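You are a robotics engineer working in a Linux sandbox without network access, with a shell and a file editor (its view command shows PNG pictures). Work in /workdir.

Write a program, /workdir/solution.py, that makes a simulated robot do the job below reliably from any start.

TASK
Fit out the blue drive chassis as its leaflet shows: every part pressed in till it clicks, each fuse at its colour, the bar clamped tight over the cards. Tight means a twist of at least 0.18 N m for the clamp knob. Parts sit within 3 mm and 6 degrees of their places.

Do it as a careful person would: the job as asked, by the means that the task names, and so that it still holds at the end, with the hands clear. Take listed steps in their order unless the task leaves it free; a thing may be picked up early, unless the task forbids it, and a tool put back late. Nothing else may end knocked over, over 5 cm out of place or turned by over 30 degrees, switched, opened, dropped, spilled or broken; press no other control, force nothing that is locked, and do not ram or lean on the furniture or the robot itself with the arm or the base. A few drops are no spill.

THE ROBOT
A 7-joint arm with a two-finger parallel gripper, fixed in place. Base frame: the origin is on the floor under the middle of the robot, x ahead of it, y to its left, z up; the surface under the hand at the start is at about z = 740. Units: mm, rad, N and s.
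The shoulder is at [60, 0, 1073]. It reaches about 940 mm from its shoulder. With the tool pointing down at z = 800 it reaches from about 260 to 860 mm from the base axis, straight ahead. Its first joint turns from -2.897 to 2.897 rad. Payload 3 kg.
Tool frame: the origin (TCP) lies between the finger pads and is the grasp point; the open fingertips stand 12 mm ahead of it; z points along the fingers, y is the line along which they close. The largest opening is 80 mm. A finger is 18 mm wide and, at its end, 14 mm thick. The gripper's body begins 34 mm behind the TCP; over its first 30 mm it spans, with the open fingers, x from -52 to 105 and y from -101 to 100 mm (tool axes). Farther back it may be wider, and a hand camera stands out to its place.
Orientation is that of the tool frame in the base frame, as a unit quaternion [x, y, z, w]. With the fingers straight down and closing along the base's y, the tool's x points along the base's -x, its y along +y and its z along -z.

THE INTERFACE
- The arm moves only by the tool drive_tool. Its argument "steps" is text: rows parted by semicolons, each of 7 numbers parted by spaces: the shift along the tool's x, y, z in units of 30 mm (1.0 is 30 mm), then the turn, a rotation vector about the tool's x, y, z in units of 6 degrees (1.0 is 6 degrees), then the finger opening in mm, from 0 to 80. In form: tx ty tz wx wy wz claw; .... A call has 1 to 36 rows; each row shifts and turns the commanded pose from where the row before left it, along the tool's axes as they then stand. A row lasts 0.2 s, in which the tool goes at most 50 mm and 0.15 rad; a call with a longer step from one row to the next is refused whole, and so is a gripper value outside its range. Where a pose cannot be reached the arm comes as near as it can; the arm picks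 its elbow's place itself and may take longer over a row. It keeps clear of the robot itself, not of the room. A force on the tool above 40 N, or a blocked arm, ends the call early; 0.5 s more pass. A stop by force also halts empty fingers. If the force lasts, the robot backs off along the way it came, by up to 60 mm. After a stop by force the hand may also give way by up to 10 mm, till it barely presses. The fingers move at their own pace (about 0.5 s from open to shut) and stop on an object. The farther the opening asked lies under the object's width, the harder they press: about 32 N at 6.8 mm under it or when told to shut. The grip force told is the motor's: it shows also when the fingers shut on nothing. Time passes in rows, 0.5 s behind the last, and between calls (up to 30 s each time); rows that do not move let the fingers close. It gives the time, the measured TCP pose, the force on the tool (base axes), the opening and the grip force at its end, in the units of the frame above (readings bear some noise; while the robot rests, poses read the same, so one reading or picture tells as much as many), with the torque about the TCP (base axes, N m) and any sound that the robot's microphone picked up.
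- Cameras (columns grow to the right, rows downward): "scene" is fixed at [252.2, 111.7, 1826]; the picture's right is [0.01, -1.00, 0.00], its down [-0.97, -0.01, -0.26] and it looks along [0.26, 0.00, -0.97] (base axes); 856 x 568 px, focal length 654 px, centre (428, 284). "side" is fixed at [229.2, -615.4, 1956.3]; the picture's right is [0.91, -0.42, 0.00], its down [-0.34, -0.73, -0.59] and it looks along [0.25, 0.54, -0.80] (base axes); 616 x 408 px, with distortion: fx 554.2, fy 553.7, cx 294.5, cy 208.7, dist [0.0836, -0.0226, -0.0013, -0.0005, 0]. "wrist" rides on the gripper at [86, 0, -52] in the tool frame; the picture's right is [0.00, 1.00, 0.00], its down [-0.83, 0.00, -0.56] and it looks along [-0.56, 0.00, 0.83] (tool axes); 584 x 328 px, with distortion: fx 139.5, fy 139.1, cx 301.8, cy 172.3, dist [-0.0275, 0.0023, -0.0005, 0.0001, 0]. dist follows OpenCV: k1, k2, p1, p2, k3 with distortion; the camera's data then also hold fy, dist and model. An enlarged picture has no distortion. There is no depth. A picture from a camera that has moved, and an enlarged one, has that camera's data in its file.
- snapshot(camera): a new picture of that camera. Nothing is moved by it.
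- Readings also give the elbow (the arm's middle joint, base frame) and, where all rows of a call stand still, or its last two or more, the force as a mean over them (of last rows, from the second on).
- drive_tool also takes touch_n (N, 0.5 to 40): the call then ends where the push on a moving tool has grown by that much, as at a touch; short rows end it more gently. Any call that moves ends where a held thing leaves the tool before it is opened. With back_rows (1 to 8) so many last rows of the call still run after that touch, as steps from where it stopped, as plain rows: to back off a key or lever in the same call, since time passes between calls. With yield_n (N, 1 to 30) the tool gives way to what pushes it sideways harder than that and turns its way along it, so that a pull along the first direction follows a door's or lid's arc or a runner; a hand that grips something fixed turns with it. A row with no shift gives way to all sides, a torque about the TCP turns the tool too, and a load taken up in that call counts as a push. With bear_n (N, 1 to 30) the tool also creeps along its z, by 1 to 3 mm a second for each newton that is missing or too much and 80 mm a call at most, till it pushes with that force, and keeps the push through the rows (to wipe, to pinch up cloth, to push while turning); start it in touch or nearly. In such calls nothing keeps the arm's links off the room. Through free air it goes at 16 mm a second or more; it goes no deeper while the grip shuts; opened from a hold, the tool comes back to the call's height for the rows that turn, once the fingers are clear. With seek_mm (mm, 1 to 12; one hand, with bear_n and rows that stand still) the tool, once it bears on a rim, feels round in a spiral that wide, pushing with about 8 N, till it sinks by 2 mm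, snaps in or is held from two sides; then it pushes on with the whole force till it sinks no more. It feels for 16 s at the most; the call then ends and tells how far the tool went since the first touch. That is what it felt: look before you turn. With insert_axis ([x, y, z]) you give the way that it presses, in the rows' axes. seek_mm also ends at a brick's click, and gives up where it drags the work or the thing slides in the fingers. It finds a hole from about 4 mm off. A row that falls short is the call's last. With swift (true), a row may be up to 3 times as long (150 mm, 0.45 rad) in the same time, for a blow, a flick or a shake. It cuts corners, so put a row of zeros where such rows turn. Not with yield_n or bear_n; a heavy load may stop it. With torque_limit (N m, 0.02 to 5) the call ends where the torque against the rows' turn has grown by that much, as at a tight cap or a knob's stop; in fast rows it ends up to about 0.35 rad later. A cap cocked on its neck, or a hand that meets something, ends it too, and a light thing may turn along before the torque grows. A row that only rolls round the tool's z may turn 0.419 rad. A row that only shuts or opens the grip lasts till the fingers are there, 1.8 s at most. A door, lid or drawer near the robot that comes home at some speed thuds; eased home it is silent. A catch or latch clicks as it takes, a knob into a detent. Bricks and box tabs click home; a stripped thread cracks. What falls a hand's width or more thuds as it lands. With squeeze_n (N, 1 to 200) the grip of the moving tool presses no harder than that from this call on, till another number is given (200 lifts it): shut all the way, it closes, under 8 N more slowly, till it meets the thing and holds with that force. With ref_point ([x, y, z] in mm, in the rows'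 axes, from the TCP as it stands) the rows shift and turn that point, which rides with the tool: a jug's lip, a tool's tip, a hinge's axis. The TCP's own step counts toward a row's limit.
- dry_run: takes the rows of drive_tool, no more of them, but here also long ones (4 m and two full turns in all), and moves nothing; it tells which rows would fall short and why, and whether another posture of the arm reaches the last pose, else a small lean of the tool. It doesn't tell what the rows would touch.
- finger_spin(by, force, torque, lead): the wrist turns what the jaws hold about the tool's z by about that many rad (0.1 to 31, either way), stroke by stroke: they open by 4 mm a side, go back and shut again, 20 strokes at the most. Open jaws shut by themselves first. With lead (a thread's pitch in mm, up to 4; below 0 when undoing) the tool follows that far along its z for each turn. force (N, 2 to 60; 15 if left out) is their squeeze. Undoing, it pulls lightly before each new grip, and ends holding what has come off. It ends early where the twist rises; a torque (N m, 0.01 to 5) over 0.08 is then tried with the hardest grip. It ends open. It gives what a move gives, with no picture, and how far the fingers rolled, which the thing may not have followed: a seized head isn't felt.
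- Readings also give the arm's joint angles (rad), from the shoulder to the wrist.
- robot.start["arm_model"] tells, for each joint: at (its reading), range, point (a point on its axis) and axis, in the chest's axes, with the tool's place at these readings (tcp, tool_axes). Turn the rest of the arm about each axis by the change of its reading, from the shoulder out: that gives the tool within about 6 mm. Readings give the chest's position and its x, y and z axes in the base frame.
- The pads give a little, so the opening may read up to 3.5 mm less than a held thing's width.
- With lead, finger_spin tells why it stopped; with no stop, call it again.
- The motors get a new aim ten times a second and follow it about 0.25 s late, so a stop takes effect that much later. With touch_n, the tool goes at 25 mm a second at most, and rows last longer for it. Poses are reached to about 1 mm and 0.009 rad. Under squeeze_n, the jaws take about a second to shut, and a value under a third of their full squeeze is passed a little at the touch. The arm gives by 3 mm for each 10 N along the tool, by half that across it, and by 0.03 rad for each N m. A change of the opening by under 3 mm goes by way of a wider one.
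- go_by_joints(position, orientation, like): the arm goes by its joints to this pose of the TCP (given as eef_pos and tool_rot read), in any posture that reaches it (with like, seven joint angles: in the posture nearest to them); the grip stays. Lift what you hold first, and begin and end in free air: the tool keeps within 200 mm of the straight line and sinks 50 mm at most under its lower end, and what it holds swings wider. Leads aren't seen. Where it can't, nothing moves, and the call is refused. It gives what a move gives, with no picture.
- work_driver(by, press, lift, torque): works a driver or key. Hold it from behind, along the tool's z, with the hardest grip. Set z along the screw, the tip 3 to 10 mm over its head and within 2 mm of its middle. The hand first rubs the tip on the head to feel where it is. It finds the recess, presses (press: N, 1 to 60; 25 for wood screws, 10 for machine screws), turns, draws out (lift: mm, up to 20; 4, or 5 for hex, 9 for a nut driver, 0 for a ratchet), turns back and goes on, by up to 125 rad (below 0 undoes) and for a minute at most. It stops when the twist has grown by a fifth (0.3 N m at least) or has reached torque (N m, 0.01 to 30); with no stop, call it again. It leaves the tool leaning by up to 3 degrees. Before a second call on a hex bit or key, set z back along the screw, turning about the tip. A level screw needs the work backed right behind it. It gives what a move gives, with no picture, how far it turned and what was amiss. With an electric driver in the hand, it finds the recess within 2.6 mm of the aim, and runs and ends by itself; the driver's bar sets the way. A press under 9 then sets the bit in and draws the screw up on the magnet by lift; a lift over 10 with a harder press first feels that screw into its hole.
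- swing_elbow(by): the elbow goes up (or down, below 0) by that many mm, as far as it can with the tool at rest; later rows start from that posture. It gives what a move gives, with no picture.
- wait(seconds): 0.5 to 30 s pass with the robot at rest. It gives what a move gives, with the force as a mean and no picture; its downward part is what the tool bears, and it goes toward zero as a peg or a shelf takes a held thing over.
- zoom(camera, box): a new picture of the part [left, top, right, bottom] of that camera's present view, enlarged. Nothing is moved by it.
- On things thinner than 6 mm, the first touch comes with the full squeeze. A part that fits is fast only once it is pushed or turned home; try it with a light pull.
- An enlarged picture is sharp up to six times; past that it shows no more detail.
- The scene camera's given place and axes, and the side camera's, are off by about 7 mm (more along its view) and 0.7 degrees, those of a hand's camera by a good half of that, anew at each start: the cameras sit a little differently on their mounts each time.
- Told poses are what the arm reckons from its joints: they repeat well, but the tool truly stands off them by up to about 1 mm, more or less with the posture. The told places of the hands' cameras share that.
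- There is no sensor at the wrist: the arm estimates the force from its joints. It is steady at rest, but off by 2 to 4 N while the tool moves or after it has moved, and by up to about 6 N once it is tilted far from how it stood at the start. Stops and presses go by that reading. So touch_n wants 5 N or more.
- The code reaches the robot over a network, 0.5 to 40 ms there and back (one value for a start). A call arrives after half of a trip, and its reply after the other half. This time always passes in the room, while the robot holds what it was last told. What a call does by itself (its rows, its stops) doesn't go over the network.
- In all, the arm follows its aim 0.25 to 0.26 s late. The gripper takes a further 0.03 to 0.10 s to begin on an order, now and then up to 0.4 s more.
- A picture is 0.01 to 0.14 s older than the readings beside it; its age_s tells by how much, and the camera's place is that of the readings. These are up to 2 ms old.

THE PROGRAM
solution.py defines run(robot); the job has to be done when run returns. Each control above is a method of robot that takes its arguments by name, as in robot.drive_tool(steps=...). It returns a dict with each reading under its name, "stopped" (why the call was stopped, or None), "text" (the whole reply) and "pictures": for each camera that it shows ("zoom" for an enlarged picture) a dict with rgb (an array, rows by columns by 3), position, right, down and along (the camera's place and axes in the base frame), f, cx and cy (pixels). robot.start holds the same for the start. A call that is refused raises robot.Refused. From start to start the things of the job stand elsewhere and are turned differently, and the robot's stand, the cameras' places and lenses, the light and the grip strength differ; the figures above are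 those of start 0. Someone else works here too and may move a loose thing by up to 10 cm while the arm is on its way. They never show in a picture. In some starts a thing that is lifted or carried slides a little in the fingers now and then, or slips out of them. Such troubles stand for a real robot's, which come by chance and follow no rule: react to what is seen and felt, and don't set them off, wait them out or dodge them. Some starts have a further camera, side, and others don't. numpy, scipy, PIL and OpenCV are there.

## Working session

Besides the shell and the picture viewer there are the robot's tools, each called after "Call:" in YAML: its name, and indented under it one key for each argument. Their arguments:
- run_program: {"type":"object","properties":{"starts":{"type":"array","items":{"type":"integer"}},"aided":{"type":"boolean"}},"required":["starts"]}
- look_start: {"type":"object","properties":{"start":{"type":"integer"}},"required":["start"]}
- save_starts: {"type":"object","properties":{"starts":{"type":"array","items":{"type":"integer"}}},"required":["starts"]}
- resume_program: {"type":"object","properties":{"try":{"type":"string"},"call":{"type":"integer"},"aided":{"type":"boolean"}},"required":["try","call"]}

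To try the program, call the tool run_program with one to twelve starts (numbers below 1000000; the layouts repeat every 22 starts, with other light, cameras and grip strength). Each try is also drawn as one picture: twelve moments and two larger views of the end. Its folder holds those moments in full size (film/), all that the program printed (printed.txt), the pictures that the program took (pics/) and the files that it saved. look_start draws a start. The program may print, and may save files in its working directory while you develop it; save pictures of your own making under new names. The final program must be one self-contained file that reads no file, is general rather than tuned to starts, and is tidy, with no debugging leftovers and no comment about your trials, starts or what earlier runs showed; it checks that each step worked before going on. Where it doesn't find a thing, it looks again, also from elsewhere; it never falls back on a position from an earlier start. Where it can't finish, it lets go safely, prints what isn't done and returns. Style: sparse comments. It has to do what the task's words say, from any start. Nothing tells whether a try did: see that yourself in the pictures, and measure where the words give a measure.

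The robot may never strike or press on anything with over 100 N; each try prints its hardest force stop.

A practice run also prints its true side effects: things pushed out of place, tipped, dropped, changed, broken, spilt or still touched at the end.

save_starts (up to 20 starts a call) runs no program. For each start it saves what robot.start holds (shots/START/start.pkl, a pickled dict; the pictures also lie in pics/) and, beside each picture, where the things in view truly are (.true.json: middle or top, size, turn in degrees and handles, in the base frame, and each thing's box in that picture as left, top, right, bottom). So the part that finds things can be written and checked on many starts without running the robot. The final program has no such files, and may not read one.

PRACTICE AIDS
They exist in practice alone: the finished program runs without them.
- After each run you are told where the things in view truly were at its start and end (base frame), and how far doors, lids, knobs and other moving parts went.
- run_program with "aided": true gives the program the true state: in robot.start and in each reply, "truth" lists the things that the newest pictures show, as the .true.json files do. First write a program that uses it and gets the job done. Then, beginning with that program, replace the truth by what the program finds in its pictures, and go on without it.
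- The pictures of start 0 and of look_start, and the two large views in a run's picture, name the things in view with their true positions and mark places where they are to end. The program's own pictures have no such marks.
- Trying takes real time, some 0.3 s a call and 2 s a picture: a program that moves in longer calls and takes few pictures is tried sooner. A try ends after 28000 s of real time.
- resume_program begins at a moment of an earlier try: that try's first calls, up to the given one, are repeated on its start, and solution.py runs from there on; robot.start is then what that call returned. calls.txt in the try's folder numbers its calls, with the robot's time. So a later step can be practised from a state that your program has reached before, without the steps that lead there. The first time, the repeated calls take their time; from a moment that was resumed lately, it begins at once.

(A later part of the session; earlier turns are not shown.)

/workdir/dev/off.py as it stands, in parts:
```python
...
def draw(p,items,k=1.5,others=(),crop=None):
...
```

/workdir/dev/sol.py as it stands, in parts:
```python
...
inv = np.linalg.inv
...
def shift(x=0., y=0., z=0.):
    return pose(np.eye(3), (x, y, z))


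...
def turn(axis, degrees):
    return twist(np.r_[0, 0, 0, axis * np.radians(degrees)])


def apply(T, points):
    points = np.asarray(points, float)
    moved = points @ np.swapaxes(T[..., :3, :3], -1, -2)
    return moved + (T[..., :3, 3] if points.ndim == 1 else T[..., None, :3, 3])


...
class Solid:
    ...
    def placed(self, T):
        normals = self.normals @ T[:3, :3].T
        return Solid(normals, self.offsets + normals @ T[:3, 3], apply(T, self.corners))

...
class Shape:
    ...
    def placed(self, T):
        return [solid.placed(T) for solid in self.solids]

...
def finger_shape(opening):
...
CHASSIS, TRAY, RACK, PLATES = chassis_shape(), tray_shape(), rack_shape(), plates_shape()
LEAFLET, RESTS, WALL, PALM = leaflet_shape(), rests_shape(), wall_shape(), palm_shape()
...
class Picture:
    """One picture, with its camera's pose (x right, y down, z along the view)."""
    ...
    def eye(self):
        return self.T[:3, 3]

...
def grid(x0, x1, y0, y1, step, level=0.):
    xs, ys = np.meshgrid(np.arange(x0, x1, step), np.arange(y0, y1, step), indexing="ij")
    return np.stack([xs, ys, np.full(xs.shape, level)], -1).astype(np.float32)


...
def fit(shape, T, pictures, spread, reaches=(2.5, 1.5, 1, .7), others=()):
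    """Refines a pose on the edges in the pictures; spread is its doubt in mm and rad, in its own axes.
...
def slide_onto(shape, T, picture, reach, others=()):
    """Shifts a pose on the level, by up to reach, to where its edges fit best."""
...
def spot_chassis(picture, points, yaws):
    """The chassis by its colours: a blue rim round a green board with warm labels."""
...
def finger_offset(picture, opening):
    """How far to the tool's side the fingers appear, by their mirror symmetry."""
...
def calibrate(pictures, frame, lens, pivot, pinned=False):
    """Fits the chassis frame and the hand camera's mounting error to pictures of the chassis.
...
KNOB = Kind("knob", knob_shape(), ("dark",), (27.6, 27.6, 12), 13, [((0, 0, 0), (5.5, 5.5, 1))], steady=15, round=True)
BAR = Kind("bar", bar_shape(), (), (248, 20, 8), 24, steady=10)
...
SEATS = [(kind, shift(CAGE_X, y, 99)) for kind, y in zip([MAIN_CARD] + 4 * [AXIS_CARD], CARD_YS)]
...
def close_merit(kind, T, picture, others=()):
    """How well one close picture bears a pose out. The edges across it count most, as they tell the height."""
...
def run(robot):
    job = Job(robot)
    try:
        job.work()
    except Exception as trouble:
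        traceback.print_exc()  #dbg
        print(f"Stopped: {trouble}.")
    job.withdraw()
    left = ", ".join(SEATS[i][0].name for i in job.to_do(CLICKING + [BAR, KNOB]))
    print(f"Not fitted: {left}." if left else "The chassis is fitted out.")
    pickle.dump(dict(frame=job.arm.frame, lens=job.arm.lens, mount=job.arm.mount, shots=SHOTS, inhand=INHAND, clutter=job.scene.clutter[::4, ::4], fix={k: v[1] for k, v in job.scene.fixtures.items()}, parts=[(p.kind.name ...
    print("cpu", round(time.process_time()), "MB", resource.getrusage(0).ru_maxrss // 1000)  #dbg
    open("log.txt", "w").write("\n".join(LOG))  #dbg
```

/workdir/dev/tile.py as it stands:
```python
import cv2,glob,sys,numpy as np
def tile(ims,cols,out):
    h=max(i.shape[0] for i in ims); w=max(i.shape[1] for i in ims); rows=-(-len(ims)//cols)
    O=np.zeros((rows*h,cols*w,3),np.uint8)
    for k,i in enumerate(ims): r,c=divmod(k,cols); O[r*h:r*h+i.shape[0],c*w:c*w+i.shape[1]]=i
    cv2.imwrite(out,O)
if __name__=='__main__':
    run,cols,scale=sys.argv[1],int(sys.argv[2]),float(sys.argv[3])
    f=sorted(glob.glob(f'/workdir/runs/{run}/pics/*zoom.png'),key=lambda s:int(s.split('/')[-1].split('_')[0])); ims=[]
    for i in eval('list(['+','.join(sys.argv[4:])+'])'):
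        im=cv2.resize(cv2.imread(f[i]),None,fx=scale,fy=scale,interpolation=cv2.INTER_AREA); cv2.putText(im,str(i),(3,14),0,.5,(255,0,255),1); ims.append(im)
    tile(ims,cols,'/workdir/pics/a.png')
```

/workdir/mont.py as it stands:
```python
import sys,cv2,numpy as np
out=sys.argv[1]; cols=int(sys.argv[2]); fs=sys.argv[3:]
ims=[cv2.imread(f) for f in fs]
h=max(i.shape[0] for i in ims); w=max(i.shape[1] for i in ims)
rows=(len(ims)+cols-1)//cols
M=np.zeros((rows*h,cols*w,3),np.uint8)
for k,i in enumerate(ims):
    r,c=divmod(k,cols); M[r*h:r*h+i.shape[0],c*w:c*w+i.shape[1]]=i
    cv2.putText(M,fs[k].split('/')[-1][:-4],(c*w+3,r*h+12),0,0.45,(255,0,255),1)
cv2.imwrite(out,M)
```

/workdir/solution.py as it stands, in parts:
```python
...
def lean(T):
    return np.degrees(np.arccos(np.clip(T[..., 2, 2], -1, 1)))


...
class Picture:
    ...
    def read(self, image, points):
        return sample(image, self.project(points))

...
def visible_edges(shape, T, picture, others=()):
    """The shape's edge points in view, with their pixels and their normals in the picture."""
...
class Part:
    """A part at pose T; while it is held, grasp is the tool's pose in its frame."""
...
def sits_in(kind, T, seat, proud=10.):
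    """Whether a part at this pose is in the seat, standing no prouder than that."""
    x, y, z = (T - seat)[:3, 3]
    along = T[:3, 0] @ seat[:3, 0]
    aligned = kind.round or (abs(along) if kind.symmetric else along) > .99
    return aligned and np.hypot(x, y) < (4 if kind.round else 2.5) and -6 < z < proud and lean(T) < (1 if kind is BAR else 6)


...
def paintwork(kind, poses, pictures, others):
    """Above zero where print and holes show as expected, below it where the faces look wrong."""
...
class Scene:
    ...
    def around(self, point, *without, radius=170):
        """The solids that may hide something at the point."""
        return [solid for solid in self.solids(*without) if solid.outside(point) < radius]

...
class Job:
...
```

```bash
cd /workdir && P=runs/060_start105/pics; python3 mont.py pics/b.png 3 $P/307_zoom.png $P/315_zoom.png $P/323_zoom.png $P/330_zoom.png $P/337_zoom.png $P/352_zoom.png $P/364_zoom.png $P/379_zoom.png $P/386_zoom.png $P/388_zoom.png $P/396_zoom.png $P/399_zoom.png && python3 -c "
import cv2; i=cv2.imread('pics/b.png'); cv2.imwrite('pics/b.png',cv2.resize(i,None,fx=.72,fy=.72,interpolation=cv2.INTER_AREA))"
cat > dev/cal.py <<'EOF'
import sys; sys.path.insert(0,'/workdir/dev')
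from off import *
import re
def load(f):
    j=json.load(open(f[:-3]+'json')); j['rgb']=cv2.imread(f)[...,::-1]; return j
def zooms(r): return sorted(glob.glob(f'/workdir/runs/{r}/pics/*_zoom.png'), key=lambda f:int(re.findall(r'(\d+)_zoom',f)[0]))
def recal(r):
    d=f'/workdir/runs/{r}/pics/'
    level = grid(-200, 1100, -1100, 1100, 6, 755)
    ps=[Picture(load(f)) for f in glob.glob(d+'000_*.png')]
    _, rough = max((spot_chassis(p, level, range(-90, 91, 5)) for p in ps), key=lambda m: m[0])
    frame,lens=rough@shift(z=-15),np.eye(4)
    mount=pickle.load(open('/workdir/runs/057_start117/state.pkl','rb'))['mount']
    pads=apply(inv(mount),9*X); z=zooms(r); pictures=[]
    def ph(f):
        p=Picture(load(f)); p.T=inv(frame)@p.told@lens; p.tool=p.T@inv(mount@lens); return p
    for f in z[:6]:
        p=ph(f); p.hand=finger_shape(80).placed(p.tool)+PALM.placed(p.tool)[:1]; found=np.eye(4)
        if not pictures: found = spot_chassis(p, grid(-250, 250, -300, 300, 2.5, 15), range(-12, 13))[1] @ shift(z=-15)
        found = slide_onto(CHASSIS, found, p, 12)
        found, _ = fit(CHASSIS, found, [p], (5, 5, 5, .01, .01, .03), (4, 3, 2, 1.5))
        p.T=inv(found)@p.T; pictures.append(p); frame,lens=calibrate(pictures,frame,lens,pads)
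    aside=finger_offset(ph(z[6]),20)
    frame,lens=calibrate(pictures,frame,lens@shift(-aside),pads,pinned=True)
    def get(f,w=46):
        p=Picture(load(f)); p.T=inv(frame)@p.told@lens; p.tool=p.T@inv(mount@lens); p.hand=finger_shape(w).placed(p.tool)+PALM.placed(p.tool)[:1]; return p
    return get,z
if __name__=='__main__':
  bar=SEATS[-3][1]
  for r in sorted(x.split('/')[-1] for x in glob.glob('/workdir/runs/0[56]*') if x.split('/')[-1][:3] in ('058','059','060')):
    get,z=recal(r); n=[int(re.findall(r'(\d+)_zoom',f)[0]) for f in z]
    pick=[z[i] for i in range(1,len(z)) if n[i]-n[i-1]>55][-2:]; seats=[s for _,s in SEATS[-2:]]
    if '105' in r:
        more=[z[i] for i in range(1,len(z)) if n[i]>1160 and n[i]-n[i-1]>10][:4]; pick+=more; seats+=seats[-1:]*4
    for f,s in zip(pick,seats):
        p=get(f); others=BAR.shape.placed(bar); out=[]
        for a in (0,9,18,27):
            tries=[fit(KNOB.shape,shift(z=h)@s@turn(Z,a),[p],(.5,.5,1.5,.015,.015,.015),(2,1.2,.8,.6),others)[0] for h in (0,3.5,7)]
            m,T=max(((close_merit(KNOB,T,p,others),T) for T in tries),key=lambda x:x[0])
            out.append(f'{m:.2f}/{(T-s)[2,3]:+.1f}')
        print(r,f.split('/')[-1],np.round((T-s)[:2,3],1),out,flush=True)
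EOF
cd dev && time python3 cal.py
```

```text
058_start118 828_zoom.png [-0.1 -0.1] ['0.78/-0.4', '0.76/-0.1', '0.71/-0.2', '0.73/-0.1']
058_start118 944_zoom.png [-0.3 -0.1] ['0.86/-0.2', '0.81/-0.0', '0.79/+0.0', '0.82/+0.0']
058_start119 846_zoom.png [-0.1 -0.1] ['0.86/-0.1', '0.75/-0.1', '0.79/-0.1', '0.81/-0.1']
058_start119 957_zoom.png [-0.4 -0.1] ['0.79/-0.4', '0.75/-0.3', '0.79/-0.3', '0.84/-0.4']
058_start120 881_zoom.png [0.  0.2] ['0.67/-0.3', '0.64/-0.2', '0.65/-0.3', '0.69/-0.4']
058_start120 984_zoom.png [-0.4  0.2] ['0.80/-1.0', '0.75/-0.9', '0.78/-1.0', '0.87/-1.0']
058_start121 745_zoom.png [-0.2  0.2] ['0.69/-0.5', '0.65/-0.6', '0.68/-0.7', '0.72/-0.6']
058_start121 862_zoom.png [-0.1  0.4] ['0.80/-0.8', '0.74/-0.9', '0.76/-0.8', '0.83/-0.7']
059_start100 916_zoom.png [-0.3 -0.3] ['0.75/+0.0', '0.68/+0.0', '0.69/-0.0', '0.75/-0.1']
059_start100 1027_zoom.png [-0.2 -0.1] ['0.77/-0.0', '0.70/-0.3', '0.74/+0.0', '0.79/-0.2']
059_start101 803_zoom.png [-0.3 -0.1] ['0.83/-0.0', '0.75/+0.1', '0.75/+0.1', '0.84/+0.0']
059_start101 923_zoom.png [-0.6 -0.1] ['0.72/-0.3', '0.73/-0.3', '0.78/-0.4', '0.82/-0.4']
059_start102 856_zoom.png [-0.  0.] ['0.81/+0.2', '0.79/+0.2', '0.73/+0.1', '0.78/+0.3']
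059_start102 972_zoom.png [-0.1  0.2] ['0.85/-0.3', '0.79/-0.4', '0.74/-0.3', '0.83/-0.4']
059_start103 760_zoom.png [-0.1 -0. ] ['0.68/-0.3', '0.65/-0.3', '0.70/-0.3', '0.70/-0.4']
059_start103 873_zoom.png [-0.1  0.2] ['0.78/-0.3', '0.73/-0.3', '0.79/-0.3', '0.85/-0.4']
060_start104 796_zoom.png [-0.1  0. ] ['0.77/-0.7', '0.72/-0.7', '0.72/-0.6', '0.77/-0.7']
060_start104 916_zoom.png [-0.5  0. ] ['0.80/-0.7', '0.72/-0.7', '0.72/-0.7', '0.82/-0.7']
060_start105 1041_zoom.png [0.1 0.2] ['0.77/-0.1', '0.69/-0.1', '0.69/-0.1', '0.74/-0.1']
060_start105 1153_zoom.png [0.3 0.3] ['0.82/-0.8', '0.76/-0.9', '0.75/-0.7', '0.84/-0.8']
060_start105 1175_zoom.png [0.4 0.6] ['0.74/-0.8', '0.72/-0.8', '0.75/-0.8', '0.84/-0.7']
060_start105 1200_zoom.png [0.2 0.5] ['0.75/-0.8', '0.72/-0.7', '0.78/-0.8', '0.84/-0.8']
060_start105 1223_zoom.png [0.2 0.4] ['0.71/-1.0', '0.73/-1.1', '0.78/-1.0', '0.82/-1.1']
060_start105 1249_zoom.png [-0.   0.2] ['0.75/-0.7', '0.74/-0.7', '0.79/-0.6', '0.80/-0.7']
060_start106 793_zoom.png [-0.4  0. ] ['0.71/-0.7', '0.70/-0.5', '0.79/-0.6', '0.78/-0.6']
060_start106 904_zoom.png [-0.2  0.2] ['0.77/-0.6', '0.72/-0.6', '0.75/-0.7', '0.83/-0.6']
060_start107 835_zoom.png [-0.1 -0.1] ['0.74/-0.3', '0.68/-0.2', '0.67/-0.2', '0.72/-0.2']
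060_start107 952_zoom.png [-0.3 -0. ] ['0.88/-0.3', '0.79/-0.4', '0.76/-0.2', '0.84/-0.3']
real	0m35.232s
user	0m42.579s
sys	0m0.302s
```

View /workdir/pics/b.png

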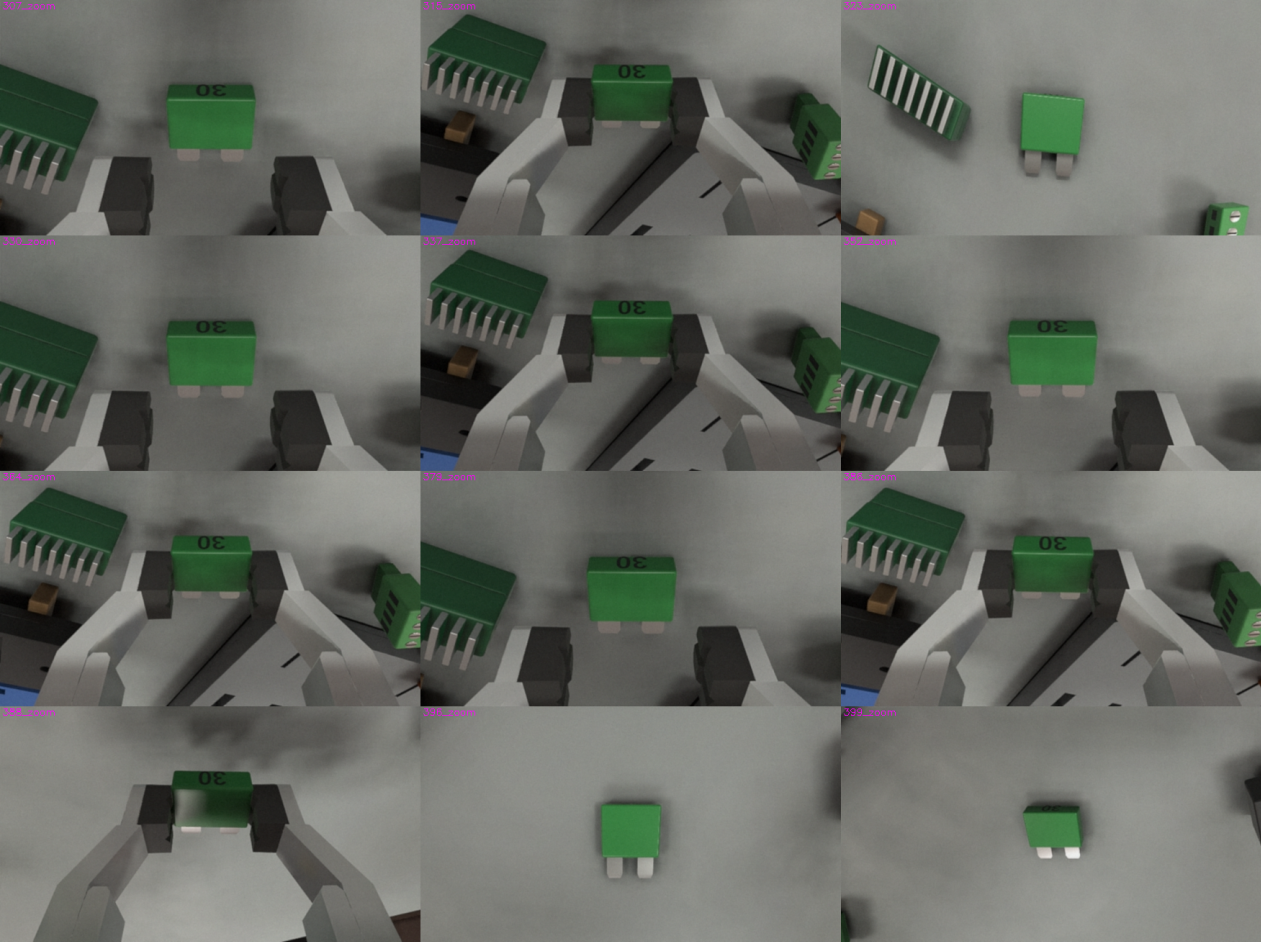

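Call:
save_starts:
  starts: [105]

```text
shots/105: start.pkl, pics/000_scene.true.json, pics/000_wrist.true.json, pics/000_side.true.json
```

```bash
cd /workdir && sed -n '/^class Scene/,/def floors/p' solution.py; sed -n '/^class Arm/,/def set_frame/p' solution.py; sed -n '/^def visible_edges/,/^def edge_eq/p' solution.py; grep -n "KNOB_OPENING" solution.py | head -2; grep -n "set_frame\|\.lens *=\|\.frame *=" solution.py; sed -n '/def views/,/def find_chassis/p' solution.py; sed -n '/    def add(/,/def take_stock/p' solution.py
```

```text
class Scene:
    """Fixtures, parts and clutter. Until they have been seen, generous bounds stand for them."""

    def __init__(self):
        self.fixtures = {"chassis": (CHASSIS, np.eye(4)), "wall": (WALL, np.eye(4)),
                         "leaflet": (LEAFLET, shift(100)), "other leaflet": (LEAFLET, shift(100, -690))}
        self.parts, self.pictures, self.blanks = [], [], []
        self.clutter = np.full(Ground.SIZE, 95, np.float32)
        self.grounds, self.moved = {}, set()

    def place_of(self, name):
        return self.fixtures[name][1] if name in self.fixtures else None

    def loose(self, kind=None):
        return [part for part in self.parts if not part.fitted and kind in (None, part.kind)]

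    def doubt(self, part):
        """Notes that a part may have moved, which puts the pictures out of date."""
        part.doubted, self.pictures = True, []

    def solids(self, *without):
        things = [*self.fixtures.values(), *((p.kind.shape, p.T) for p in self.parts if p not in without and p.grasp is None)]
        return [solid for shape, T in things for solid in shape.placed(T)]

    def around(self, point, *without, radius=170):
        """The solids that may hide something at the point."""
        return [solid for solid in self.solids(*without) if solid.outside(point) < radius]

    def ground(self, *without):
        solids = self.solids(*without)
        key = (sum(solid.corners.sum() for solid in solids), len(solids), self.clutter.sum())
        if key not in self.grounds:
            self.grounds = dict([*self.grounds.items()][-2:] + [(key, Ground(solids, self.clutter))])
        return self.grounds[key]

    def floors(self, kind, point):
class Arm:
    """Drives the robot in the chassis frame and keeps track of the commanded pose."""

    def __init__(self, robot):
        self.robot, self.reading = robot, robot.start
        self.linkage = Linkage(robot.start)
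        self.camera = Picture(robot.start["pictures"]["wrist"])
        self.frame, self.lens = np.eye(4), np.eye(4)
        self.aim = self.tool
        self.mount = inv(self.tool) @ self.camera.told
        self.opening = self.width
        self.snapped, self.popped, self.bumps = False, False, 0

    @property
    def tool(self):
        rotation = Rotation.from_quat(self.reading["tool_rot"]).as_matrix()
        return inv(self.frame) @ pose(rotation, self.reading["eef_pos"])

    @property
    def width(self):
        return self.reading["gripper_width"]

    @property
    def force(self):
        return np.array(self.reading["ft_force"])

    @property
    def joints(self):
        return np.array(self.reading["joint angles"])

    def set_frame(self, frame, lens):
def visible_edges(shape, T, picture, others=()):
    """The shape's edge points in view, with their pixels and their normals in the picture."""
    camera = inv(T) @ picture.T
    eye = camera[:3, 3]
    points, along = shape.edges_from(eye)
    local = (points - eye) @ camera[:3, :3]
    keep = np.flatnonzero(picture.inside(picture.pixels(local), 4) & (local[:, 2] > 10))
    keep = keep[first_hit(shape.solids, eye, points[keep] - eye, .5) > 1]
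    keep = keep[first_hit([*others, *picture.hand], picture.eye, apply(T, points[keep]) - picture.eye) > 1]
    pixels = picture.pixels(local[keep])
    tangent = unit(picture.pixels(local[keep] + .1 * along[keep] @ camera[:3, :3]) - pixels)
    return points[keep], pixels, tangent[:, ::-1] * (-1, 1)


def edge_equations(shape, T, picture, reach, others=()):
1865:STEEPEST, DETOUR, KNOB_OPENING, BOARD_SPAN = 56, 9., 37, 3.
2079:            risks, _ = self.hazard(ground, seat @ holds, np.full(len(yaws), KNOB_OPENING))
1262:        self.frame, self.lens = np.eye(4), np.eye(4)
1285:    def set_frame(self, frame, lens):
1287:        self.frame, self.lens = frame, lens
1674:        arm.set_frame(rough @ shift(z=-15), arm.lens)
1691:            arm.set_frame(*calibrate(pictures, arm.frame, arm.lens, pads))
1696:        arm.set_frame(*calibrate(pictures, arm.frame, arm.lens @ shift(-aside), pads, pinned=True))
    def views(self, point, most, least_scale=0.):
        """The closest pictures that show a point from different sides."""
        pictures = [p for p in self.pictures if p.scale(point) >= least_scale and p.shows(point, 20)]
        pictures.sort(key=lambda p: -p.scale(point))
        chosen = []
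        for picture, share in zip(pictures, self.in_sight([p.eye for p in pictures], point)):
            apart = all(norm(swing(unit(picture.eye - point), unit(other.eye - point))) > .22 for other in chosen)
            if apart and share > .3 and first_hit(picture.hand, picture.eye, (point - picture.eye)[None])[0] > 1:
                chosen.append(picture)
        return chosen[:most]

    def settle_on(self, name, shape, guesses, least):
        """Places a fixture near the best of the guesses, if the pictures bear that out."""
        pictures, walls = self.pictures, CHASSIS.solids
        T = max(guesses, key=lambda T: agreement(shape, [T] * len(pictures), pictures, walls))
        T, poses = fit(shape, T, pictures, (4, 4, .5, .003, .003, .03), (4, 3, 2, 1.5, 1), walls)
        if agreement(shape, poses, pictures, walls) > least:
            self.fixtures[name] = (shape, T)

    def find_fixtures(self):
        pictures, walls = self.pictures, CHASSIS.solids
        for name, shape, x, ys in (("leaflet", LEAFLET, 125, (-30, 30)), ("other leaflet", LEAFLET, 125, (-750, -690)),
                                   ("plates", PLATES, 0, (-540, -500))):
            seeing = [p for p in pictures if len(visible_edges(shape, shift(x, ys[1]), p, walls)[0]) > 60]
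            guesses = [slide_onto(shape, shift(x, y), p, 35, walls) for p in seeing for y in ys]
            self.settle_on(name, shape, guesses + [shift(x, ys[1])], .45)
        self.find_holder("tray", grid(-260, 240, -520, 420, 2))

    def find_holder(self, name, area):
        shape, level = HOLDERS[name]
        self.settle_on(name, shape, [spot_flat(shape, level, self.pictures, area, range(0, 360, 3))], .4)
        self.moved.discard(name)

    def best_fit(self, shape, guesses, picture, held, spread=(1, 1, .6, .002, .002, .003), reaches=(2, 1.2, .8, .6)):
        """How well a close picture, taken with a part in the hand, shows a fixture near one of the guesses, and where."""
        others = held.kind.shape.placed(picture.tool @ inv(held.grasp))
        others += [solid for part in self.parts if part is not held for solid in part.solids]
        tries = [fit(shape, guess, [picture], spread, reaches, others)[0] for guess in guesses]
        return max(((agreement(shape, [T], [picture], others), T) for T in tries), key=lambda match: match[0])

    def sight_fixture(self, name, picture, held):
        shape, T = self.fixtures[name]
        guesses = [T @ shift(x, y) for x, y in product((0,) if shape is CHASSIS else (0, -3, 3), repeat=2)]
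        return self.best_fit(shape, guesses, picture, held)

    def tray_came_up(self, picture, held, height):
        """Whether the tray shows better hanging from a part that was lifted out of it than lying on the table."""
        foot = shift(*held.middle * (1, 1, 0) + TRAY_TOP * Z)
        guesses = [shift(z=height) @ foot @ spin(np.radians((a, b, 0))) @ inv(foot) @ self.place_of("tray")
                   for a, b in product(range(-9, 10, 3), repeat=2)]
        hanging, _ = self.best_fit(TRAY, guesses, picture, held, (2, 2, 3, .03, .03, .01), (4, 2.5, 1.5, .8))
        return hanging > max(.36, self.sight_fixture("tray", picture, held)[0])

    def spot_rack(self):
        """The rack's rough place, by its row of card handles."""
        pictures, area = self.pictures, grid(-400, 290, -520, 440, 2)
        depths = [depth_image(picture, self.solids()) for picture in pictures]
        handles = hull(pictures, [p.mask("red", "blue") for p in pictures], depths, area + 82 * Z)[0] ** 3

        def template(yaw, step):
            x, y, _ = np.moveaxis(grid(-90, 91, -90, 91, step) @ turn(Z, yaw)[:3, :3], -1, 0)
            return (abs(x) < 20) * (abs(y) < 70) * (abs((y + 15) % RACK_PITCH - 15) < 6) - .3 * (abs(x) < 32) * (abs(y) < 80)

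        return best_match(handles.astype(np.float32), template, area, range(-90, 90, 2))[1]

    def candidates(self, colour, near=None, radius=150):
        """Points at which a part of this colour may lie, the likeliest first."""
        area = grid(-420, 280, -520, 440, 3) if near is None else grid(-radius, radius, -radius, radius, 3) + near * (1, 1, 0)
        solids = self.solids()
        depths = [depth_image(picture, solids) for picture in self.pictures]
        handle = colour in ("red", "blue")
        levels = range(4, 96 if handle else 40 if near is None else 61, 7)
        found = blobs(colour, self.pictures, depths, area.astype(np.float32), levels)
        leaflet = LEAFLET.placed(self.place_of("leaflet"))[0]

        def unlikely(point):
            astray = leaflet.outside(point) < 7 or handle and point[1] < OWN_SIDE
            return astray or any(norm(point - blank) < 15 for blank in self.blanks)

        found.sort(key=lambda blob: -blob[0] * (.3 if unlikely(blob[1]) else 1))
        return [point for _, point in found if min(solid.outside(point) for solid in solids) > -1]


# ---------------------------------------------------------------- getting about and looking

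class Cell:
    """The arm in its surroundings: safe ways and good views."""

    def __init__(self, robot):
        self.arm = Arm(robot)
        self.scene = Scene()
        self.load, self.least_width = None, 0.

    def can_hold(self, tool, ground, joints=None):
        """Joint angles at which the arm reaches the pose with its palm and links clear, or None."""
        joints = self.arm.linkage.solve(self.arm.frame @ tool, joints) if ground.clears_palm(tool) else None
        if joints is not None:
            back = inv(self.arm.frame)
            if all(ground.misses_ball(apply(back, centre), radius) for centre, radius in self.arm.linkage.balls(joints)):
                return joints
        return None

    def can_follow(self, path, ground):
        joints = self.arm.joints
        for tool in path:
            solved = self.can_hold(tool, ground, joints)
            if solved is None and norm((tool - self.arm.aim)[:3, 3]) > 60:
                return False
            joints = joints if solved is None else solved
        return True

    def routes(self, target, ground, width):
        """Clear ways to the target, the lowest and straightest first: the rows up, and the rest."""
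        arm, start = self.arm, self.arm.aim
        load = None if self.load is None else apply(inv(self.load.grasp), self.load.kind.skin)
        lowest, yaw = min(start[2, 3], target[2, 3]), arm.linkage.yaw_between(arm.joints, arm.frame @ start, arm.frame @ target)
        for detour, level in product((None, -40, -160), np.arange(lowest, max(lowest + 1, 360), 20)):
            first, last = (shift(z=max(0, level - T[2, 3])) @ T for T in (start, target))
            corners = [first, *(shift(min(0, detour - T[0, 3])) @ T for T in (first, last) if detour), last]
            legs = list(zip(corners, corners[1:], (0, yaw, 0) if detour else (yaw,)))
            swept = [T for a, b, about in legs for T in between(a, b, 20, 8, about)]
            if ground.hand_room(np.array([first] + swept), width, load).min() >= 12:
                cross = [T for a, b, about in legs for T in between(a, b, about=about)]
                sink = [last] + between(last, target, 30) if level > target[2, 3] + 1 else []
                yield between(start, first) if level > start[2, 3] + 1 else [], cross + sink

    def travel(self, target, opening=None):
        """Goes to the target, by way of free air if the shoulder has to be turned back."""
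        self.cross(target, opening)
        if abs(self.arm.joints[2]) > 1.3:
            self.cross(shift(-140, 0, 290) @ turn(Z, bearing(target)[1]) @ DOWN)
            self.arm.turn_shoulder()
            self.cross(target)

    def cross(self, target, opening=None):
        """Rises, crosses clear of everything and comes down to the target."""
        arm, ground = self.arm, self.scene.ground()
        opening = arm.opening if opening is None else opening
        fallback = None
        for rise, rest in islice(self.routes(target, ground, opening if self.load is None else arm.width), 0, None, 4):
            if self.can_follow((rise + rest)[::-2][::-1], ground):
                break
            fallback = fallback or (rise, rest)
        else:
            if fallback is None or self.can_hold(target, ground) is None:
                raise Trouble("there was no free way to a place")
            rise, rest = fallback
        if opening != arm.opening:
            self.follow(rise)
            rise, arm.opening = [], opening
        self.follow(rise + rise[-1:] + rest + [target] * 2)
        if 4 < arm.miss(target) < 20:
            arm.aim = arm.tool
            self.follow(between(arm.aim, target) + [target] * 2)
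        if arm.miss(target) > 8:
            arm.aim = arm.tool
            raise Trouble("the arm fell short of a place")
        arm.raise_elbow()

    def follow(self, path):
        stopped = self.arm.drive(path)
        self.check_load()
        if stopped:
            raise Trouble(f"the arm was {stopped}")
        self.arm.resync()

    def holds(self):
        return self.load is not None and self.arm.width > self.least_width

    def check_load(self):
        if self.load is not None and not self.holds():
            raise Trouble(f"the {self.load.kind.name} slipped out of the fingers")

    def camera_pose(self, eye, rotation):
        tool = rotation.copy()
        tool[:3, 3] = eye - tool[:3, :3] @ self.arm.mount[:3, 3]
        return tool

    def viewpoints(self, point, distance, earlier, yaws):
        """Tool poses from which the hand camera sees the point, the best first."""
        ground, options = self.scene.ground(), []
        here, (_, yaw_now) = self.arm.aim[:3, 3], bearing(self.arm.aim)
        backs = np.array([(x, y, np.sin(elevation)) for elevation, count in ((1.54, 1), (1.26, 8), (1, 12), (.77, 12))
                          for x, y in ring(0, 0, np.cos(elevation), count)])
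        for back, share in zip(backs, self.scene.in_sight(point + distance * backs, point)):
            novelty = min([.6] + [norm(swing(back, unit(eye - point))) for eye in earlier])
            cost = -150 * share - 230 * novelty - 29 * np.arcsin(back[2])
            for yaw in yaws:
                upright = turn(Z, yaw) @ DOWN
                tilt = swing(upright[:3, :3] @ (-.31, 0, .95), -back)
                tilt *= max(0, 1 - .36 / norm(tilt))
                tool = self.camera_pose(point + distance * back, spin(tilt) @ upright)
                options.append((cost + 60 * norm(tilt) + .1 * abs(yaw - yaw_now) + .03 * norm(tool[:3, 3] - here), tool))
        for _, tool in sorted(options, key=lambda option: option[0]):
< truncated lines 285-918 >
...art.kind.name} did not go into the rack")
        room = self.scene.ground().finger_room(shift(z=1) @ arm.tool[None], arm.width + 3)[0]
        self.let_go(3.4 + np.clip(room, 0, 8))

    def hover(self, part, place):
        """A tool pose over the place, in which the held part and the fingers are clear."""
        tools = np.array([shift(z=part.kind.sink + height) @ place @ part.grasp for height in range(12, 43, 6)])
        return tools[np.argmax(self.scene.ground().finger_room(tools, self.arm.width) >= 3)]

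    def push_in(self, part, seat):
        """Lowers the part into its seat as far as the fingers can take it; tells whether it went in."""
        arm, kind = self.arm, part.kind
        goal, enough, force = {BLOCK: (7, 8.4, 12), BAR: (0, 11, 10), KNOB: (4, 9.5, 8)}.get(kind, (-4, 0, 18))
        over, foot = shift(z=kind.sink + 2) @ seat @ part.grasp, apply(inv(part.grasp), kind.shape.corners[:, 2].min() * Z)
        drop = (over - arm.aim)[2, 3] * Z
        arm.snapped = False
        arm.move(shift(*-drop) @ over)
        arm.settle(shift(*-drop) @ over, foot, .5)
        if self.feel_down(drop) < 2:
            arm.settle(over, foot, degrees=.25 if kind is BAR else .5)
            self.feel_down((goal - kind.sink - 2) * Z, force)
        height = (arm.tool @ inv(part.grasp) - seat)[2, 3]
        if not arm.snapped and height > enough:
            axis = [round(float(v), 4) for v in -arm.aim[2, :3]]
            arm.drive([arm.aim] * 2, bear_n=25 if force > 12 else 10, seek_mm=3, insert_axis=axis)
            arm.aim = arm.tool
            self.cell.check_load()
            height = (arm.tool @ inv(part.grasp) - seat)[2, 3]
        return arm.snapped or height < max(enough, 4)

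    def sees_at(self, part, seat, heights):
        """Whether a picture from here shows the part in its seat, within this range of heights."""
        kind, others = part.kind, self.scene.around(seat[:3, 3], part)
        picture = self.arm.photograph(apply(seat, kind.middle), 2 if kind is BAR else 3.5)
        tries = [fit(kind.shape, shift(z=height) @ seat, [picture], (.5, .5, 1.5, .015, .015, .015), (2, 1.2, .8, .6), others)[0]
                 for height in (0, 3.5, 7)]
        merit, T = max(((close_merit(kind, T, picture, others), T) for T in tries), key=lambda found: found[0])
        return merit > .45 and sits_in(kind, T, seat, heights)

    def press(self, seat):
        """Presses on a part's top with shut fingers till it clicks; tells whether it is then at its level."""
        arm, over = self.arm, shift(*seat[:3, 3] + 25 * Z) @ DOWN
        arm.snapped = False
        for force in (15, 25, 35):
            self.cell.travel(over, 0)
            arm.settle(over, within=.6)
            height = self.feel_down(-(13 + .3 * force) * Z, force) - .3 * force
            arm.nudge(20 * Z, 10)
            if arm.snapped:
                return True
        return -5 < height < 2.5

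    def tighten(self, seat, hold, sweep):
        """Turns a knob down its stud in strokes; tells whether it ended tight.

        The jaws are the torque limiter. They ride over the knob's corners at 0.25 to 0.35 N m,
        which shows in their opening.
        """
        arm, slips = self.arm, 0

        def tool(angle, height=0.):
            return seat @ shift(z=height) @ turn(Z, -angle) @ hold

        def arc(first, last, sinking):
            return [tool(angle, -sinking * angle / sweep) for angle in np.linspace(first, last, abs(last - first) // 8 + 2)]

        self.cell.travel(tool(0, 24), KNOB_OPENING)
        arm.settle(tool(0, 24), within=.5)
        if self.feel_down(-24 * Z) > 3:
            raise Trouble("the fingers did not get round the knob")
        for _ in range(3000 // sweep):
            widths, arm.opening = [], 0
            for first, last in ((0, sweep - 30), (sweep - 30, sweep - 15), (sweep - 15, sweep)):
                stopped = arm.drive(arc(first, last, 1), squeeze_n=26)
                widths.append(arm.width)
                if stopped:
                    break
            slips = slips + 1 if np.ptp(widths) > .9 else 0
            arm.grip(KNOB_OPENING, squeeze_n=200)
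            if slips == 2 or stopped or min(widths) < 22:
                break
            self.cell.follow(arc(sweep, 0, 0))
        arm.nudge(24 * Z, 8)
        return slips == 2


# ---------------------------------------------------------------- the job

class Job:
    PATIENCE = 18

    def __init__(self, robot):
        self.cell = Cell(robot)
        self.arm, self.scene = self.cell.arm, self.cell.scene
        self.finder, self.planner, self.hand = Finder(self.cell), Planner(self.cell), Hand(self.cell)
        self.done, self.shunned, self.caught, self.wary = {}, [], [], True
        self.tray_home = None

    def to_do(self, kinds):
        return [i for i, (kind, _) in enumerate(SEATS) if kind in kinds and i not in self.done]

    def choose(self, kind, seat):
        """The plan for the next part to take, and that part; it may be one that is in the way."""
        loose = [part for part in self.scene.loose() if not any(
            wanted is part.kind and other is not seat and sits_in(wanted, part.T, other) for wanted, other in SEATS)]
        blocking = [part for part in loose
                    if min(solid.outside(apply(part.T, part.kind.skin)).min() for solid in kind.shape.placed(seat)) < 2]
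        parts = blocking or sorted((part for part in loose if part.kind is kind), key=lambda part: lean(part.T))
        best = None
        for turns, part in product(((0,), TURNS), parts):
            if best is None or best[0].cost > (3 if turns == (0,) else 46):
                plan = self.planner.plan(part, seat if part.kind is kind else None, turns, self.shunned)
                best = (plan, part) if plan and (best is None or plan.cost < best[0].cost) else best
        for part, other in product(parts, loose):
            if best is None and other not in parts and norm(other.middle - part.middle) < 110:
                plan = self.planner.plan(other, None, (0,), self.shunned)
                best = plan and (plan, other)
        return best

    def fetch(self, part, plan):
        """Takes a part. The first time that it looks other than expected, it is set down to be examined anew."""
        self.shunned.append(plan.pick)
        handy = self.planner.hazard(self.scene.ground(part), plan.pick[None], np.array([plan.span + 3]))[0][0] < 1
        self.hand.take(part, plan)
        clarity = self.hand.lift(part)
        if clarity is None:
            self.loosen(part)
            raise Trouble(f"the {part.kind.name} did not come free")
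        if clarity < .47 and self.wary:
            self.wary, part.merit = False, 0
            if handy:
                self.hand.set_down(part, self.hand.way_back(part))
            raise Trouble(f"the {part.kind.name} did not sit in the fingers as expected")
        self.shunned.pop()

    def draw_out(self, kind, seat):
        """Drags a part that cannot be gripped to a better place; tells whether there was a way to."""
        for part in self.scene.loose(kind) if kind is not BAR else []:
            move = self.planner.drag(part, seat)
            if move:
                self.hand.drag(part, *move)
                return True
        return False

    def loosen(self, part):
        """Works a fuse whose blades are caught in the tray into a slot, or over. Gives it up if it does not yield."""
        kind, bumps, spots = part.kind, self.arm.bumps, []
        self.caught += [kind] * 3
        while kind in FUSES and self.scene.in_tray(part, 1) and self.caught.count(kind) < self.PATIENCE:
            self.finder.find_holder_again("tray")
            self.finder.find_again(part)
            part, tray = next(iter(self.scene.loose(kind)), None), self.scene.place_of("tray")
            if part is None or lean(part.T) > 80 or abs(part.solids[0].corners[:, 2].min() - TRAY_TOP) > 4:
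                return
            spots.append(apply(inv(tray), part.T[:3, 3]))
            past = apply(inv(tray), part.middle)[0] - SLOT_X
            if len(spots) > 1 and lean(part.T) < 4 and abs(past) < 2.5:
                return
            idle = sum(norm(spot - spots[-1]) < 1.8 for spot in spots[:-1])
            if idle > 1 or norm((tray - self.tray_home)[:2, 3]) > 42:
                self.caught += [kind] * self.PATIENCE
                return
            if lean(part.T) < 20 and past > 2.5 and not idle:
                self.hand.slide_along(part)
            else:
                self.hand.tip_over(part)
            self.caught.append(kind)
            self.scene.doubt(part)
            self.arm.bumps, part.merit = bumps, 0

    def deliver(self, part, seat):
        """Carries the held part to its seat, or to a rest, and lets go; tells whether it went into the seat."""
        pushes = 0
        for attempt in range(6):
            plan = self.planner.place(part, seat, Grasps(part.grasp[None], np.array([self.arm.width + .6]), np.zeros(1)))
            place = plan.place if plan else self.hand.way_back(part)
            self.cell.travel(self.hand.hover(part, place))
            picture, _, change = self.hand.inspect(part)
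            if change > 3 and attempt < 4:
                continue
            place = self.corrected(place, picture, part)
            if not (plan and plan.home):
                self.hand.set_down(part, place)
                return False
            if self.hand.push_in(part, place):
                self.hand.let_go()
                return True
            self.arm.nudge((part.kind.sink + 5) * Z, 8)
            pushes += 1
            if pushes == 2:
                break
        part.merit = 0
        raise Trouble(f"the {part.kind.name} did not go in")

    def corrected(self, place, picture, held):
        """A place on a fixture, as the picture has that fixture; this also takes out the arm's error in this posture."""
        foot = place[:3, 3] * (1, 1, 0) + 6 * Z
        for name, (shape, T) in self.scene.fixtures.items():
            if shape in (CHASSIS, TRAY, RACK) and any(solid.outside(foot) < 0 for solid in shape.placed(T)):
                mark, found = self.scene.sight_fixture(name, picture, held)
                if mark > .3:
                    if shape is not CHASSIS and norm((found - T)[:2, 3]) > 2:
                        self.scene.fixtures[name] = (shape, T @ twist(untwist(inv(T) @ found) * (1, 1, 0, 0, 0, 1)))
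                    return found @ inv(T) @ place
                self.scene.moved |= {name} & set(HOLDERS)
        return place

    def fasten(self, part, seat):
        """Makes a part fast that sits in its seat; tells whether that worked."""
        if part.kind is BAR:
            return (part.T - seat)[2, 3] < 2.5
        if part.kind is KNOB:
            tight = self.hand.tighten(seat, *self.planner.stroke(part, seat))
            return tight and self.hand.sees_at(part, seat, 1.5)
        return self.hand.press(seat) and (self.arm.snapped or self.hand.sees_at(part, seat, 2))

    def recover(self):
        """After a trouble, sets a held part down, or notes a lost one as such."""
        for _ in range(2):
            with suppress(Trouble):
                if self.cell.holds():
                    self.deliver(self.cell.load, None)
        with suppress(Trouble):
            if self.cell.holds():
                self.hand.feel_down(-self.arm.aim[2, 3] * Z, 8)
                self.hand.let_go()
        if self.cell.load is not None:
            T = self.arm.tool @ inv(self.cell.load.grasp)
            fall = apply(T, self.cell.load.kind.shape.corners)[:, 2].min() - self.scene.ground().under(T[:3, 3])
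            self.hand.release(shift(z=-max(fall, 0)) @ T)

    def fill(self, kind, seat):
        """Gets a part of the kind into the seat and makes it fast; returns it, or None."""
        self.wary, stuck = True, False
        for _ in range(14):
            if self.arm.bumps > 3:
                raise Trouble("the arm keeps meeting something that it has not seen")
            if self.caught.count(kind) >= self.PATIENCE:
                break
            try:
                self.finder.refresh(kind, seat)
                part = next((part for part in self.scene.loose(kind) if sits_in(kind, part.T, seat)), None)
                if part is None or stuck and kind is not KNOB:
                    plan, part = self.choose(kind, seat) or (None, None)
                    if part is None:
                        if self.draw_out(kind, seat):
                            continue
                        return None
                    self.fetch(part, plan)
                    stuck = False
                    if not self.deliver(part, seat if part.kind is kind else None):
                        continue
                    if kind in CLICKING and self.arm.snapped:
                        return part
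                    if kind not in CLICKING and not self.hand.sees_at(part, seat, 2.5 if kind is BAR else 10):
                        continue
                    part.T = seat
                stuck = True
                self.scene.doubt(part)
                if self.fasten(part, seat):
                    return part
            except (Trouble, ValueError) as trouble:
                print(f"At {self.arm.reading['time_s']:.0f} s {trouble}.")
                self.recover()
        return None

    def complete(self, i):
        part = self.fill(*SEATS[i])
        if part:
            part.T, part.fitted, part.doubted = SEATS[i][1], True, False
            self.done[i] = part

    def mend(self):
        """After a part was heard to pop out, presses all of them home again."""
        self.arm.popped = False
        for i, part in list(self.done.items()):
            with suppress(Trouble):
                if part.kind in CLICKING and (part.kind not in CARDS or self.to_do([BAR])) and not self.hand.press(part.T):
                    self.done.pop(i).fitted = False
                    self.scene.doubt(part)
                    self.complete(i)

    def work(self):
        self.cell.find_chassis()
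        self.finder.take_stock()
        self.tray_home = self.scene.place_of("tray")
        for stage, needs in ((CLICKING, []), ([BAR], CARDS), ([KNOB], [BAR])):
            for i in 2 * self.to_do(stage):
                if i not in self.done and not self.to_do(needs):
                    self.complete(i)
                for _ in range(3):
                    if self.arm.popped:
                        self.mend()

    def withdraw(self):
        self.recover()
        with suppress(Trouble):
            self.cell.travel(shift(-170, 0, 260) @ DOWN)


def run(robot):
    job = Job(robot)
    try:
        job.work()
    except Exception as trouble:
        print(f"Stopped: {trouble}.")
    job.withdraw()
    left = ", ".join(SEATS[i][0].name for i in job.to_do(CLICKING + [BAR, KNOB]))
    print(f"Not fitted: {left}." if left else "The chassis is fitted out.")
```

```bash
cd /workdir && cat > dev/cal2.py <<'EOF'
import sys; sys.path.insert(0,'/workdir/dev')
import cal
from cal import *
class R: start=pickle.load(open('/workdir/shots/105/start.pkl','rb'))
job=Job(R); print(np.round(job.arm.mount,2)); print(np.round(pickle.load(open('/workdir/runs/057_start117/state.pkl','rb'))['mount'],2))
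src=open('/workdir/dev/cal.py').read().split("if __name__")[0].replace("mount=pickle.load(open('/workdir/runs/057_start117/state.pkl','rb'))['mount']","mount=job.arm.mount")
exec(src)
get,z=recal('060_start105')
sc=job.scene
sc.parts=[Part(k,T,1) for k,T in SEATS]
for f,i in (('1041',-2),('1066',-1),('1153',-1),('1175',-1),('1783',-1)):
    p=get(f'/workdir/runs/060_start105/pics/{f}_zoom.png',37); s=SEATS[i][1]; others=sc.around(s[:3,3],sc.parts[i])
    tries=[fit(KNOB.shape,shift(z=h)@s,[p],(.5,.5,1.5,.015,.015,.015),(2,1.2,.8,.6),others)[0] for h in (0,3.5,7)]
    print(f,[(round(close_merit(KNOB,T,p,others),2),np.round((T-s)[:3,3],1),round(lean(T),1),sits_in(KNOB,T,s,1.5)) for T in tries])
EOF
cd dev && python3 cal2.py; cd ..; awk '$1>=1078 && $1<=1115' runs/060_start105/calls.txt | tr '\n' ';'; grep -n "def add" -A14 solution.py; grep -n "def missing" -A4 solution.py
```

```text
[[ -0.    -0.83  -0.56  86.81]
 [  1.     0.    -0.    -1.1 ]
 [  0.    -0.56   0.83 -52.63]
 [  0.     0.     0.     1.  ]]
[[  0.    -0.83  -0.56  85.2 ]
 [  1.     0.     0.     0.27]
 [ -0.    -0.56   0.83 -53.2 ]
 [  0.     0.     0.     1.  ]]
1041 [(np.float64(0.73), array([ 0.6,  0.5, -0.1]), np.float64(0.3), np.True_), (np.float64(0.1), array([0.1, 0.1, 3.4]), np.float64(0.0), np.False_), (np.float64(0.02), array([0.1, 0.1, 6.9]), np.float64(0.1), np.False_)]
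1066 [(np.float64(0.09), array([-0. ,  0.1, -0.2]), np.float64(0.0), np.True_), (np.float64(0.42), array([ 0.2, -0. ,  5. ]), np.float64(0.0), np.False_), (np.float64(0.55), array([-0.1,  0.3,  6.4]), np.float64(0.1), np.False_)]
1153 [(np.float64(0.36), array([ 0.1,  0. , -0.4]), np.float64(0.1), np.True_), (np.float64(0.03), array([-0.1, -0. ,  3.8]), np.float64(0.0), np.False_), (np.float64(-0.07), array([-0.1, -0. ,  7.3]), np.float64(0.0), np.False_)]
1175 [(np.float64(0.37), array([ 0.1,  0.1, -0.6]), np.float64(0.1), np.True_), (np.float64(0.04), array([ 0.1, -0. ,  3.7]), np.float64(0.0), np.False_), (np.float64(-0.06), array([ 0.1, -0. ,  7.4]), np.float64(0.0), np.False_)]
1783 [(np.float64(0.33), array([ 0. , -0. , -0.3]), np.float64(0.1), np.True_), (np.float64(0.03), array([0.1, 0. , 3.8]), np.float64(0.0), np.False_), (np.float64(-0.11), array([-0.1, -0. ,  7.2]), np.float64(0.0), np.False_)]
1078 1569.5 s drive_tool;1079 1574.3 s drive_tool;1080 1578.4 s drive_tool;1081 1579.5 s drive_tool;1082 1580.6 s drive_tool;1083 1582.6 s drive_tool;1084 1587.3 s drive_tool;1085 1591.4 s drive_tool;1086 1592.5 s drive_tool;1087 1593.6 s drive_tool;1088 1594.7 s drive_tool;1089 1596.0 s drive_tool;1090 1596.1 s zoom;1091 1598.1 s drive_tool;1092 1598.9 s swing_elbow;1093 1598.9 s zoom;1094 1600.7 s drive_tool;1095 1601.5 s swing_elbow;1096 1601.5 s zoom;1097 1604.2 s drive_tool;1098 1604.3 s zoom;1099 1608.8 s drive_tool;1100 1610.3 s drive_tool;1101 1614.4 s drive_tool;1102 1615.5 s drive_tool;1103 1616.6 s drive_tool;1104 1618.2 s drive_tool;1105 1622.9 s drive_tool;1106 1627.0 s drive_tool;1107 1628.1 s drive_tool;1108 1629.2 s drive_tool;1109 1630.3 s drive_tool;1110 1631.7 s drive_tool;1111 1631.7 s zoom;1112 1633.7 s drive_tool;1113 1634.8 s swing_elbow;1114 1634.8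 s zoom;1115 1636.6 s drive_tool;306:def add_blade(shape, x, y, width, top, tip):
307-    a, b = x - width / 2, x + width / 2
308-    outline = [(top, a), (top, b), (tip + 2.2, b), (tip, b - 1.5), (tip, a + 1.5), (tip + 2.2, a)]
309-    shape.prism(outline, y - .75, y + .75, axis=1, edges="top bottom")
310-
311-
312-def fuse_shape():
313-    s = Shape()
314-    s.box(0, 0, 28.8, 8.9, -21.5, 0, bevel=.7)
315-    for x in (-8, 8):
316-        add_blade(s, x, 0, 8.3, -21.5, -31.5)
317-    return s
318-
319-
320-def relay_shape():
--
1730:    def add(self, part):
1731-        self.scene.parts.append(part)
1732-        return part
1733-
1734-    def find_cards(self):
1735-        """Finds the cards, which lean a little in their slots, and the rack by them."""
1736-        rack, foot = self.scene.spot_rack(), shift(z=-76)
1737-        slots = [shift(0, k * RACK_PITCH, RACK_CARD_TOP) for k in range(-2, 3)]
1738-        views = self.cell.views(apply(rack, 60 * Z), 3, 280, 3)
1739-        cards = [Part(AXIS_CARD, rack @ slot) for slot in slots]
1740-        for reach in (7, 2):
1741-            for i, slot in enumerate(slots):
1742-                others = RACK.placed(rack) + [solid for card in cards if card is not cards[i] for solid in card.solids]
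1743-                top = apply(rack @ slot, -5 * Z)[None]
1744-                kind = max(CARDS, key=lambda kind: sum(p.read(p.mask(kind.colours[0]), top)[0] for p in views))
1727:    def missing(self, kind):
1728-        return sum(wanted is kind for wanted, _ in SEATS) - sum(part.kind is kind for part in self.scene.parts)
1729-
1730-    def add(self, part):
1731-        self.scene.parts.append(part)
```

```bash
cd /workdir && cat >> dev/cal2.py <<'EOF'
p=get('/workdir/runs/060_start105/pics/1153_zoom.png',37); s=SEATS[-1][1]; ims=[]
for name,others in (('all',sc.around(s[:3,3],sc.parts[-1])),('bar',BAR.shape.placed(SEATS[-3][1]))):
    for sp,re_ in (((.5,.5,1.5,.015,.015,.015),(2,1.2,.8,.6)),((1,1,1.5,.015,.015,.2),(3,2,1.2,.8,.6))):
        T=fit(KNOB.shape,s,[p],sp,re_,others)[0]
        print(name,round(close_merit(KNOB,T,p,others),2),tw(inv(s)@T).round(1),len(visible_edges(KNOB.shape,T,p,others)[0]), paintwork(KNOB,[T],[p],others))
        ims.append(draw(p,[(KNOB.shape,T)],2,others,(s[:3,3],190)))
cv2.imwrite('/workdir/pics/a.png',np.hstack(ims[:3]))
EOF
cd dev && python3 cal2.py | tail -4; sed -n '/^def edge_equations/,/^def fit/p' ../solution.py
```

```text
all 0.36 [ 0.1  0.  -0.4  0.1 -0.  -0. ] 82 -0.034777850489462574
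all 0.87 [ 1.8  0.7 -0.8 -0.1  0.1 -5.8] 82 0.01363452019230012
bar 0.36 [ 0.1  0.  -0.4  0.1 -0.  -0. ] 82 -0.034777850489462574
bar 0.87 [ 1.8  0.7 -0.8 -0.1  0.1 -5.8] 82 0.01363452019230012
def edge_equations(shape, T, picture, reach, others=()):
    """How far each edge lies off, and how that changes with the shape's and the camera's pose."""
    points, pixels, normals = visible_edges(shape, T, picture, others)
    if len(points) < 3:
        return np.zeros(0), np.zeros((0, 12))
    camera = inv(T) @ picture.T
    local = (points - camera[:3, 3]) @ camera[:3, :3]
    span = reach * picture.f / np.median(local[:, 2])
    offset, strength = picture.nearest_edges(pixels, normals, max(2, round(span)))
    slope = np.column_stack([normals, -(normals * local[:, :2]).sum(1) / local[:, 2]])
    slope *= picture.f / local[:, 2:]
    own = slope @ camera[:3, :3].T
    rates = np.hstack([own, np.cross(points, own), -slope, -np.cross(local, slope)])
    found, noise = strength > .12, max(.5, span / 4)
    return offset[found] / noise, rates[found] / noise


def robust_step(offsets, rates, drift, spread, tolerance=1.):
    """The change that fits the edges best, given how far from the prior the pose already is."""
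    step, prior = np.zeros(len(drift)), 1 / np.asarray(spread) ** 2
    for scale in np.r_[np.geomspace(tolerance, 1, 4), 1, 1, 1, 1]:
        weight = .1 / (1 + ((offsets - rates @ step) / scale) ** 2) ** 1.5
        normal = rates.T @ (rates * weight[:, None]) + np.diag(prior)
        step = np.linalg.solve(normal, rates.T @ (weight * offsets) - prior * drift)
    return step


def fit(shape, T, pictures, spread, reaches=(2.5, 1.5, 1, .7), others=()):
```

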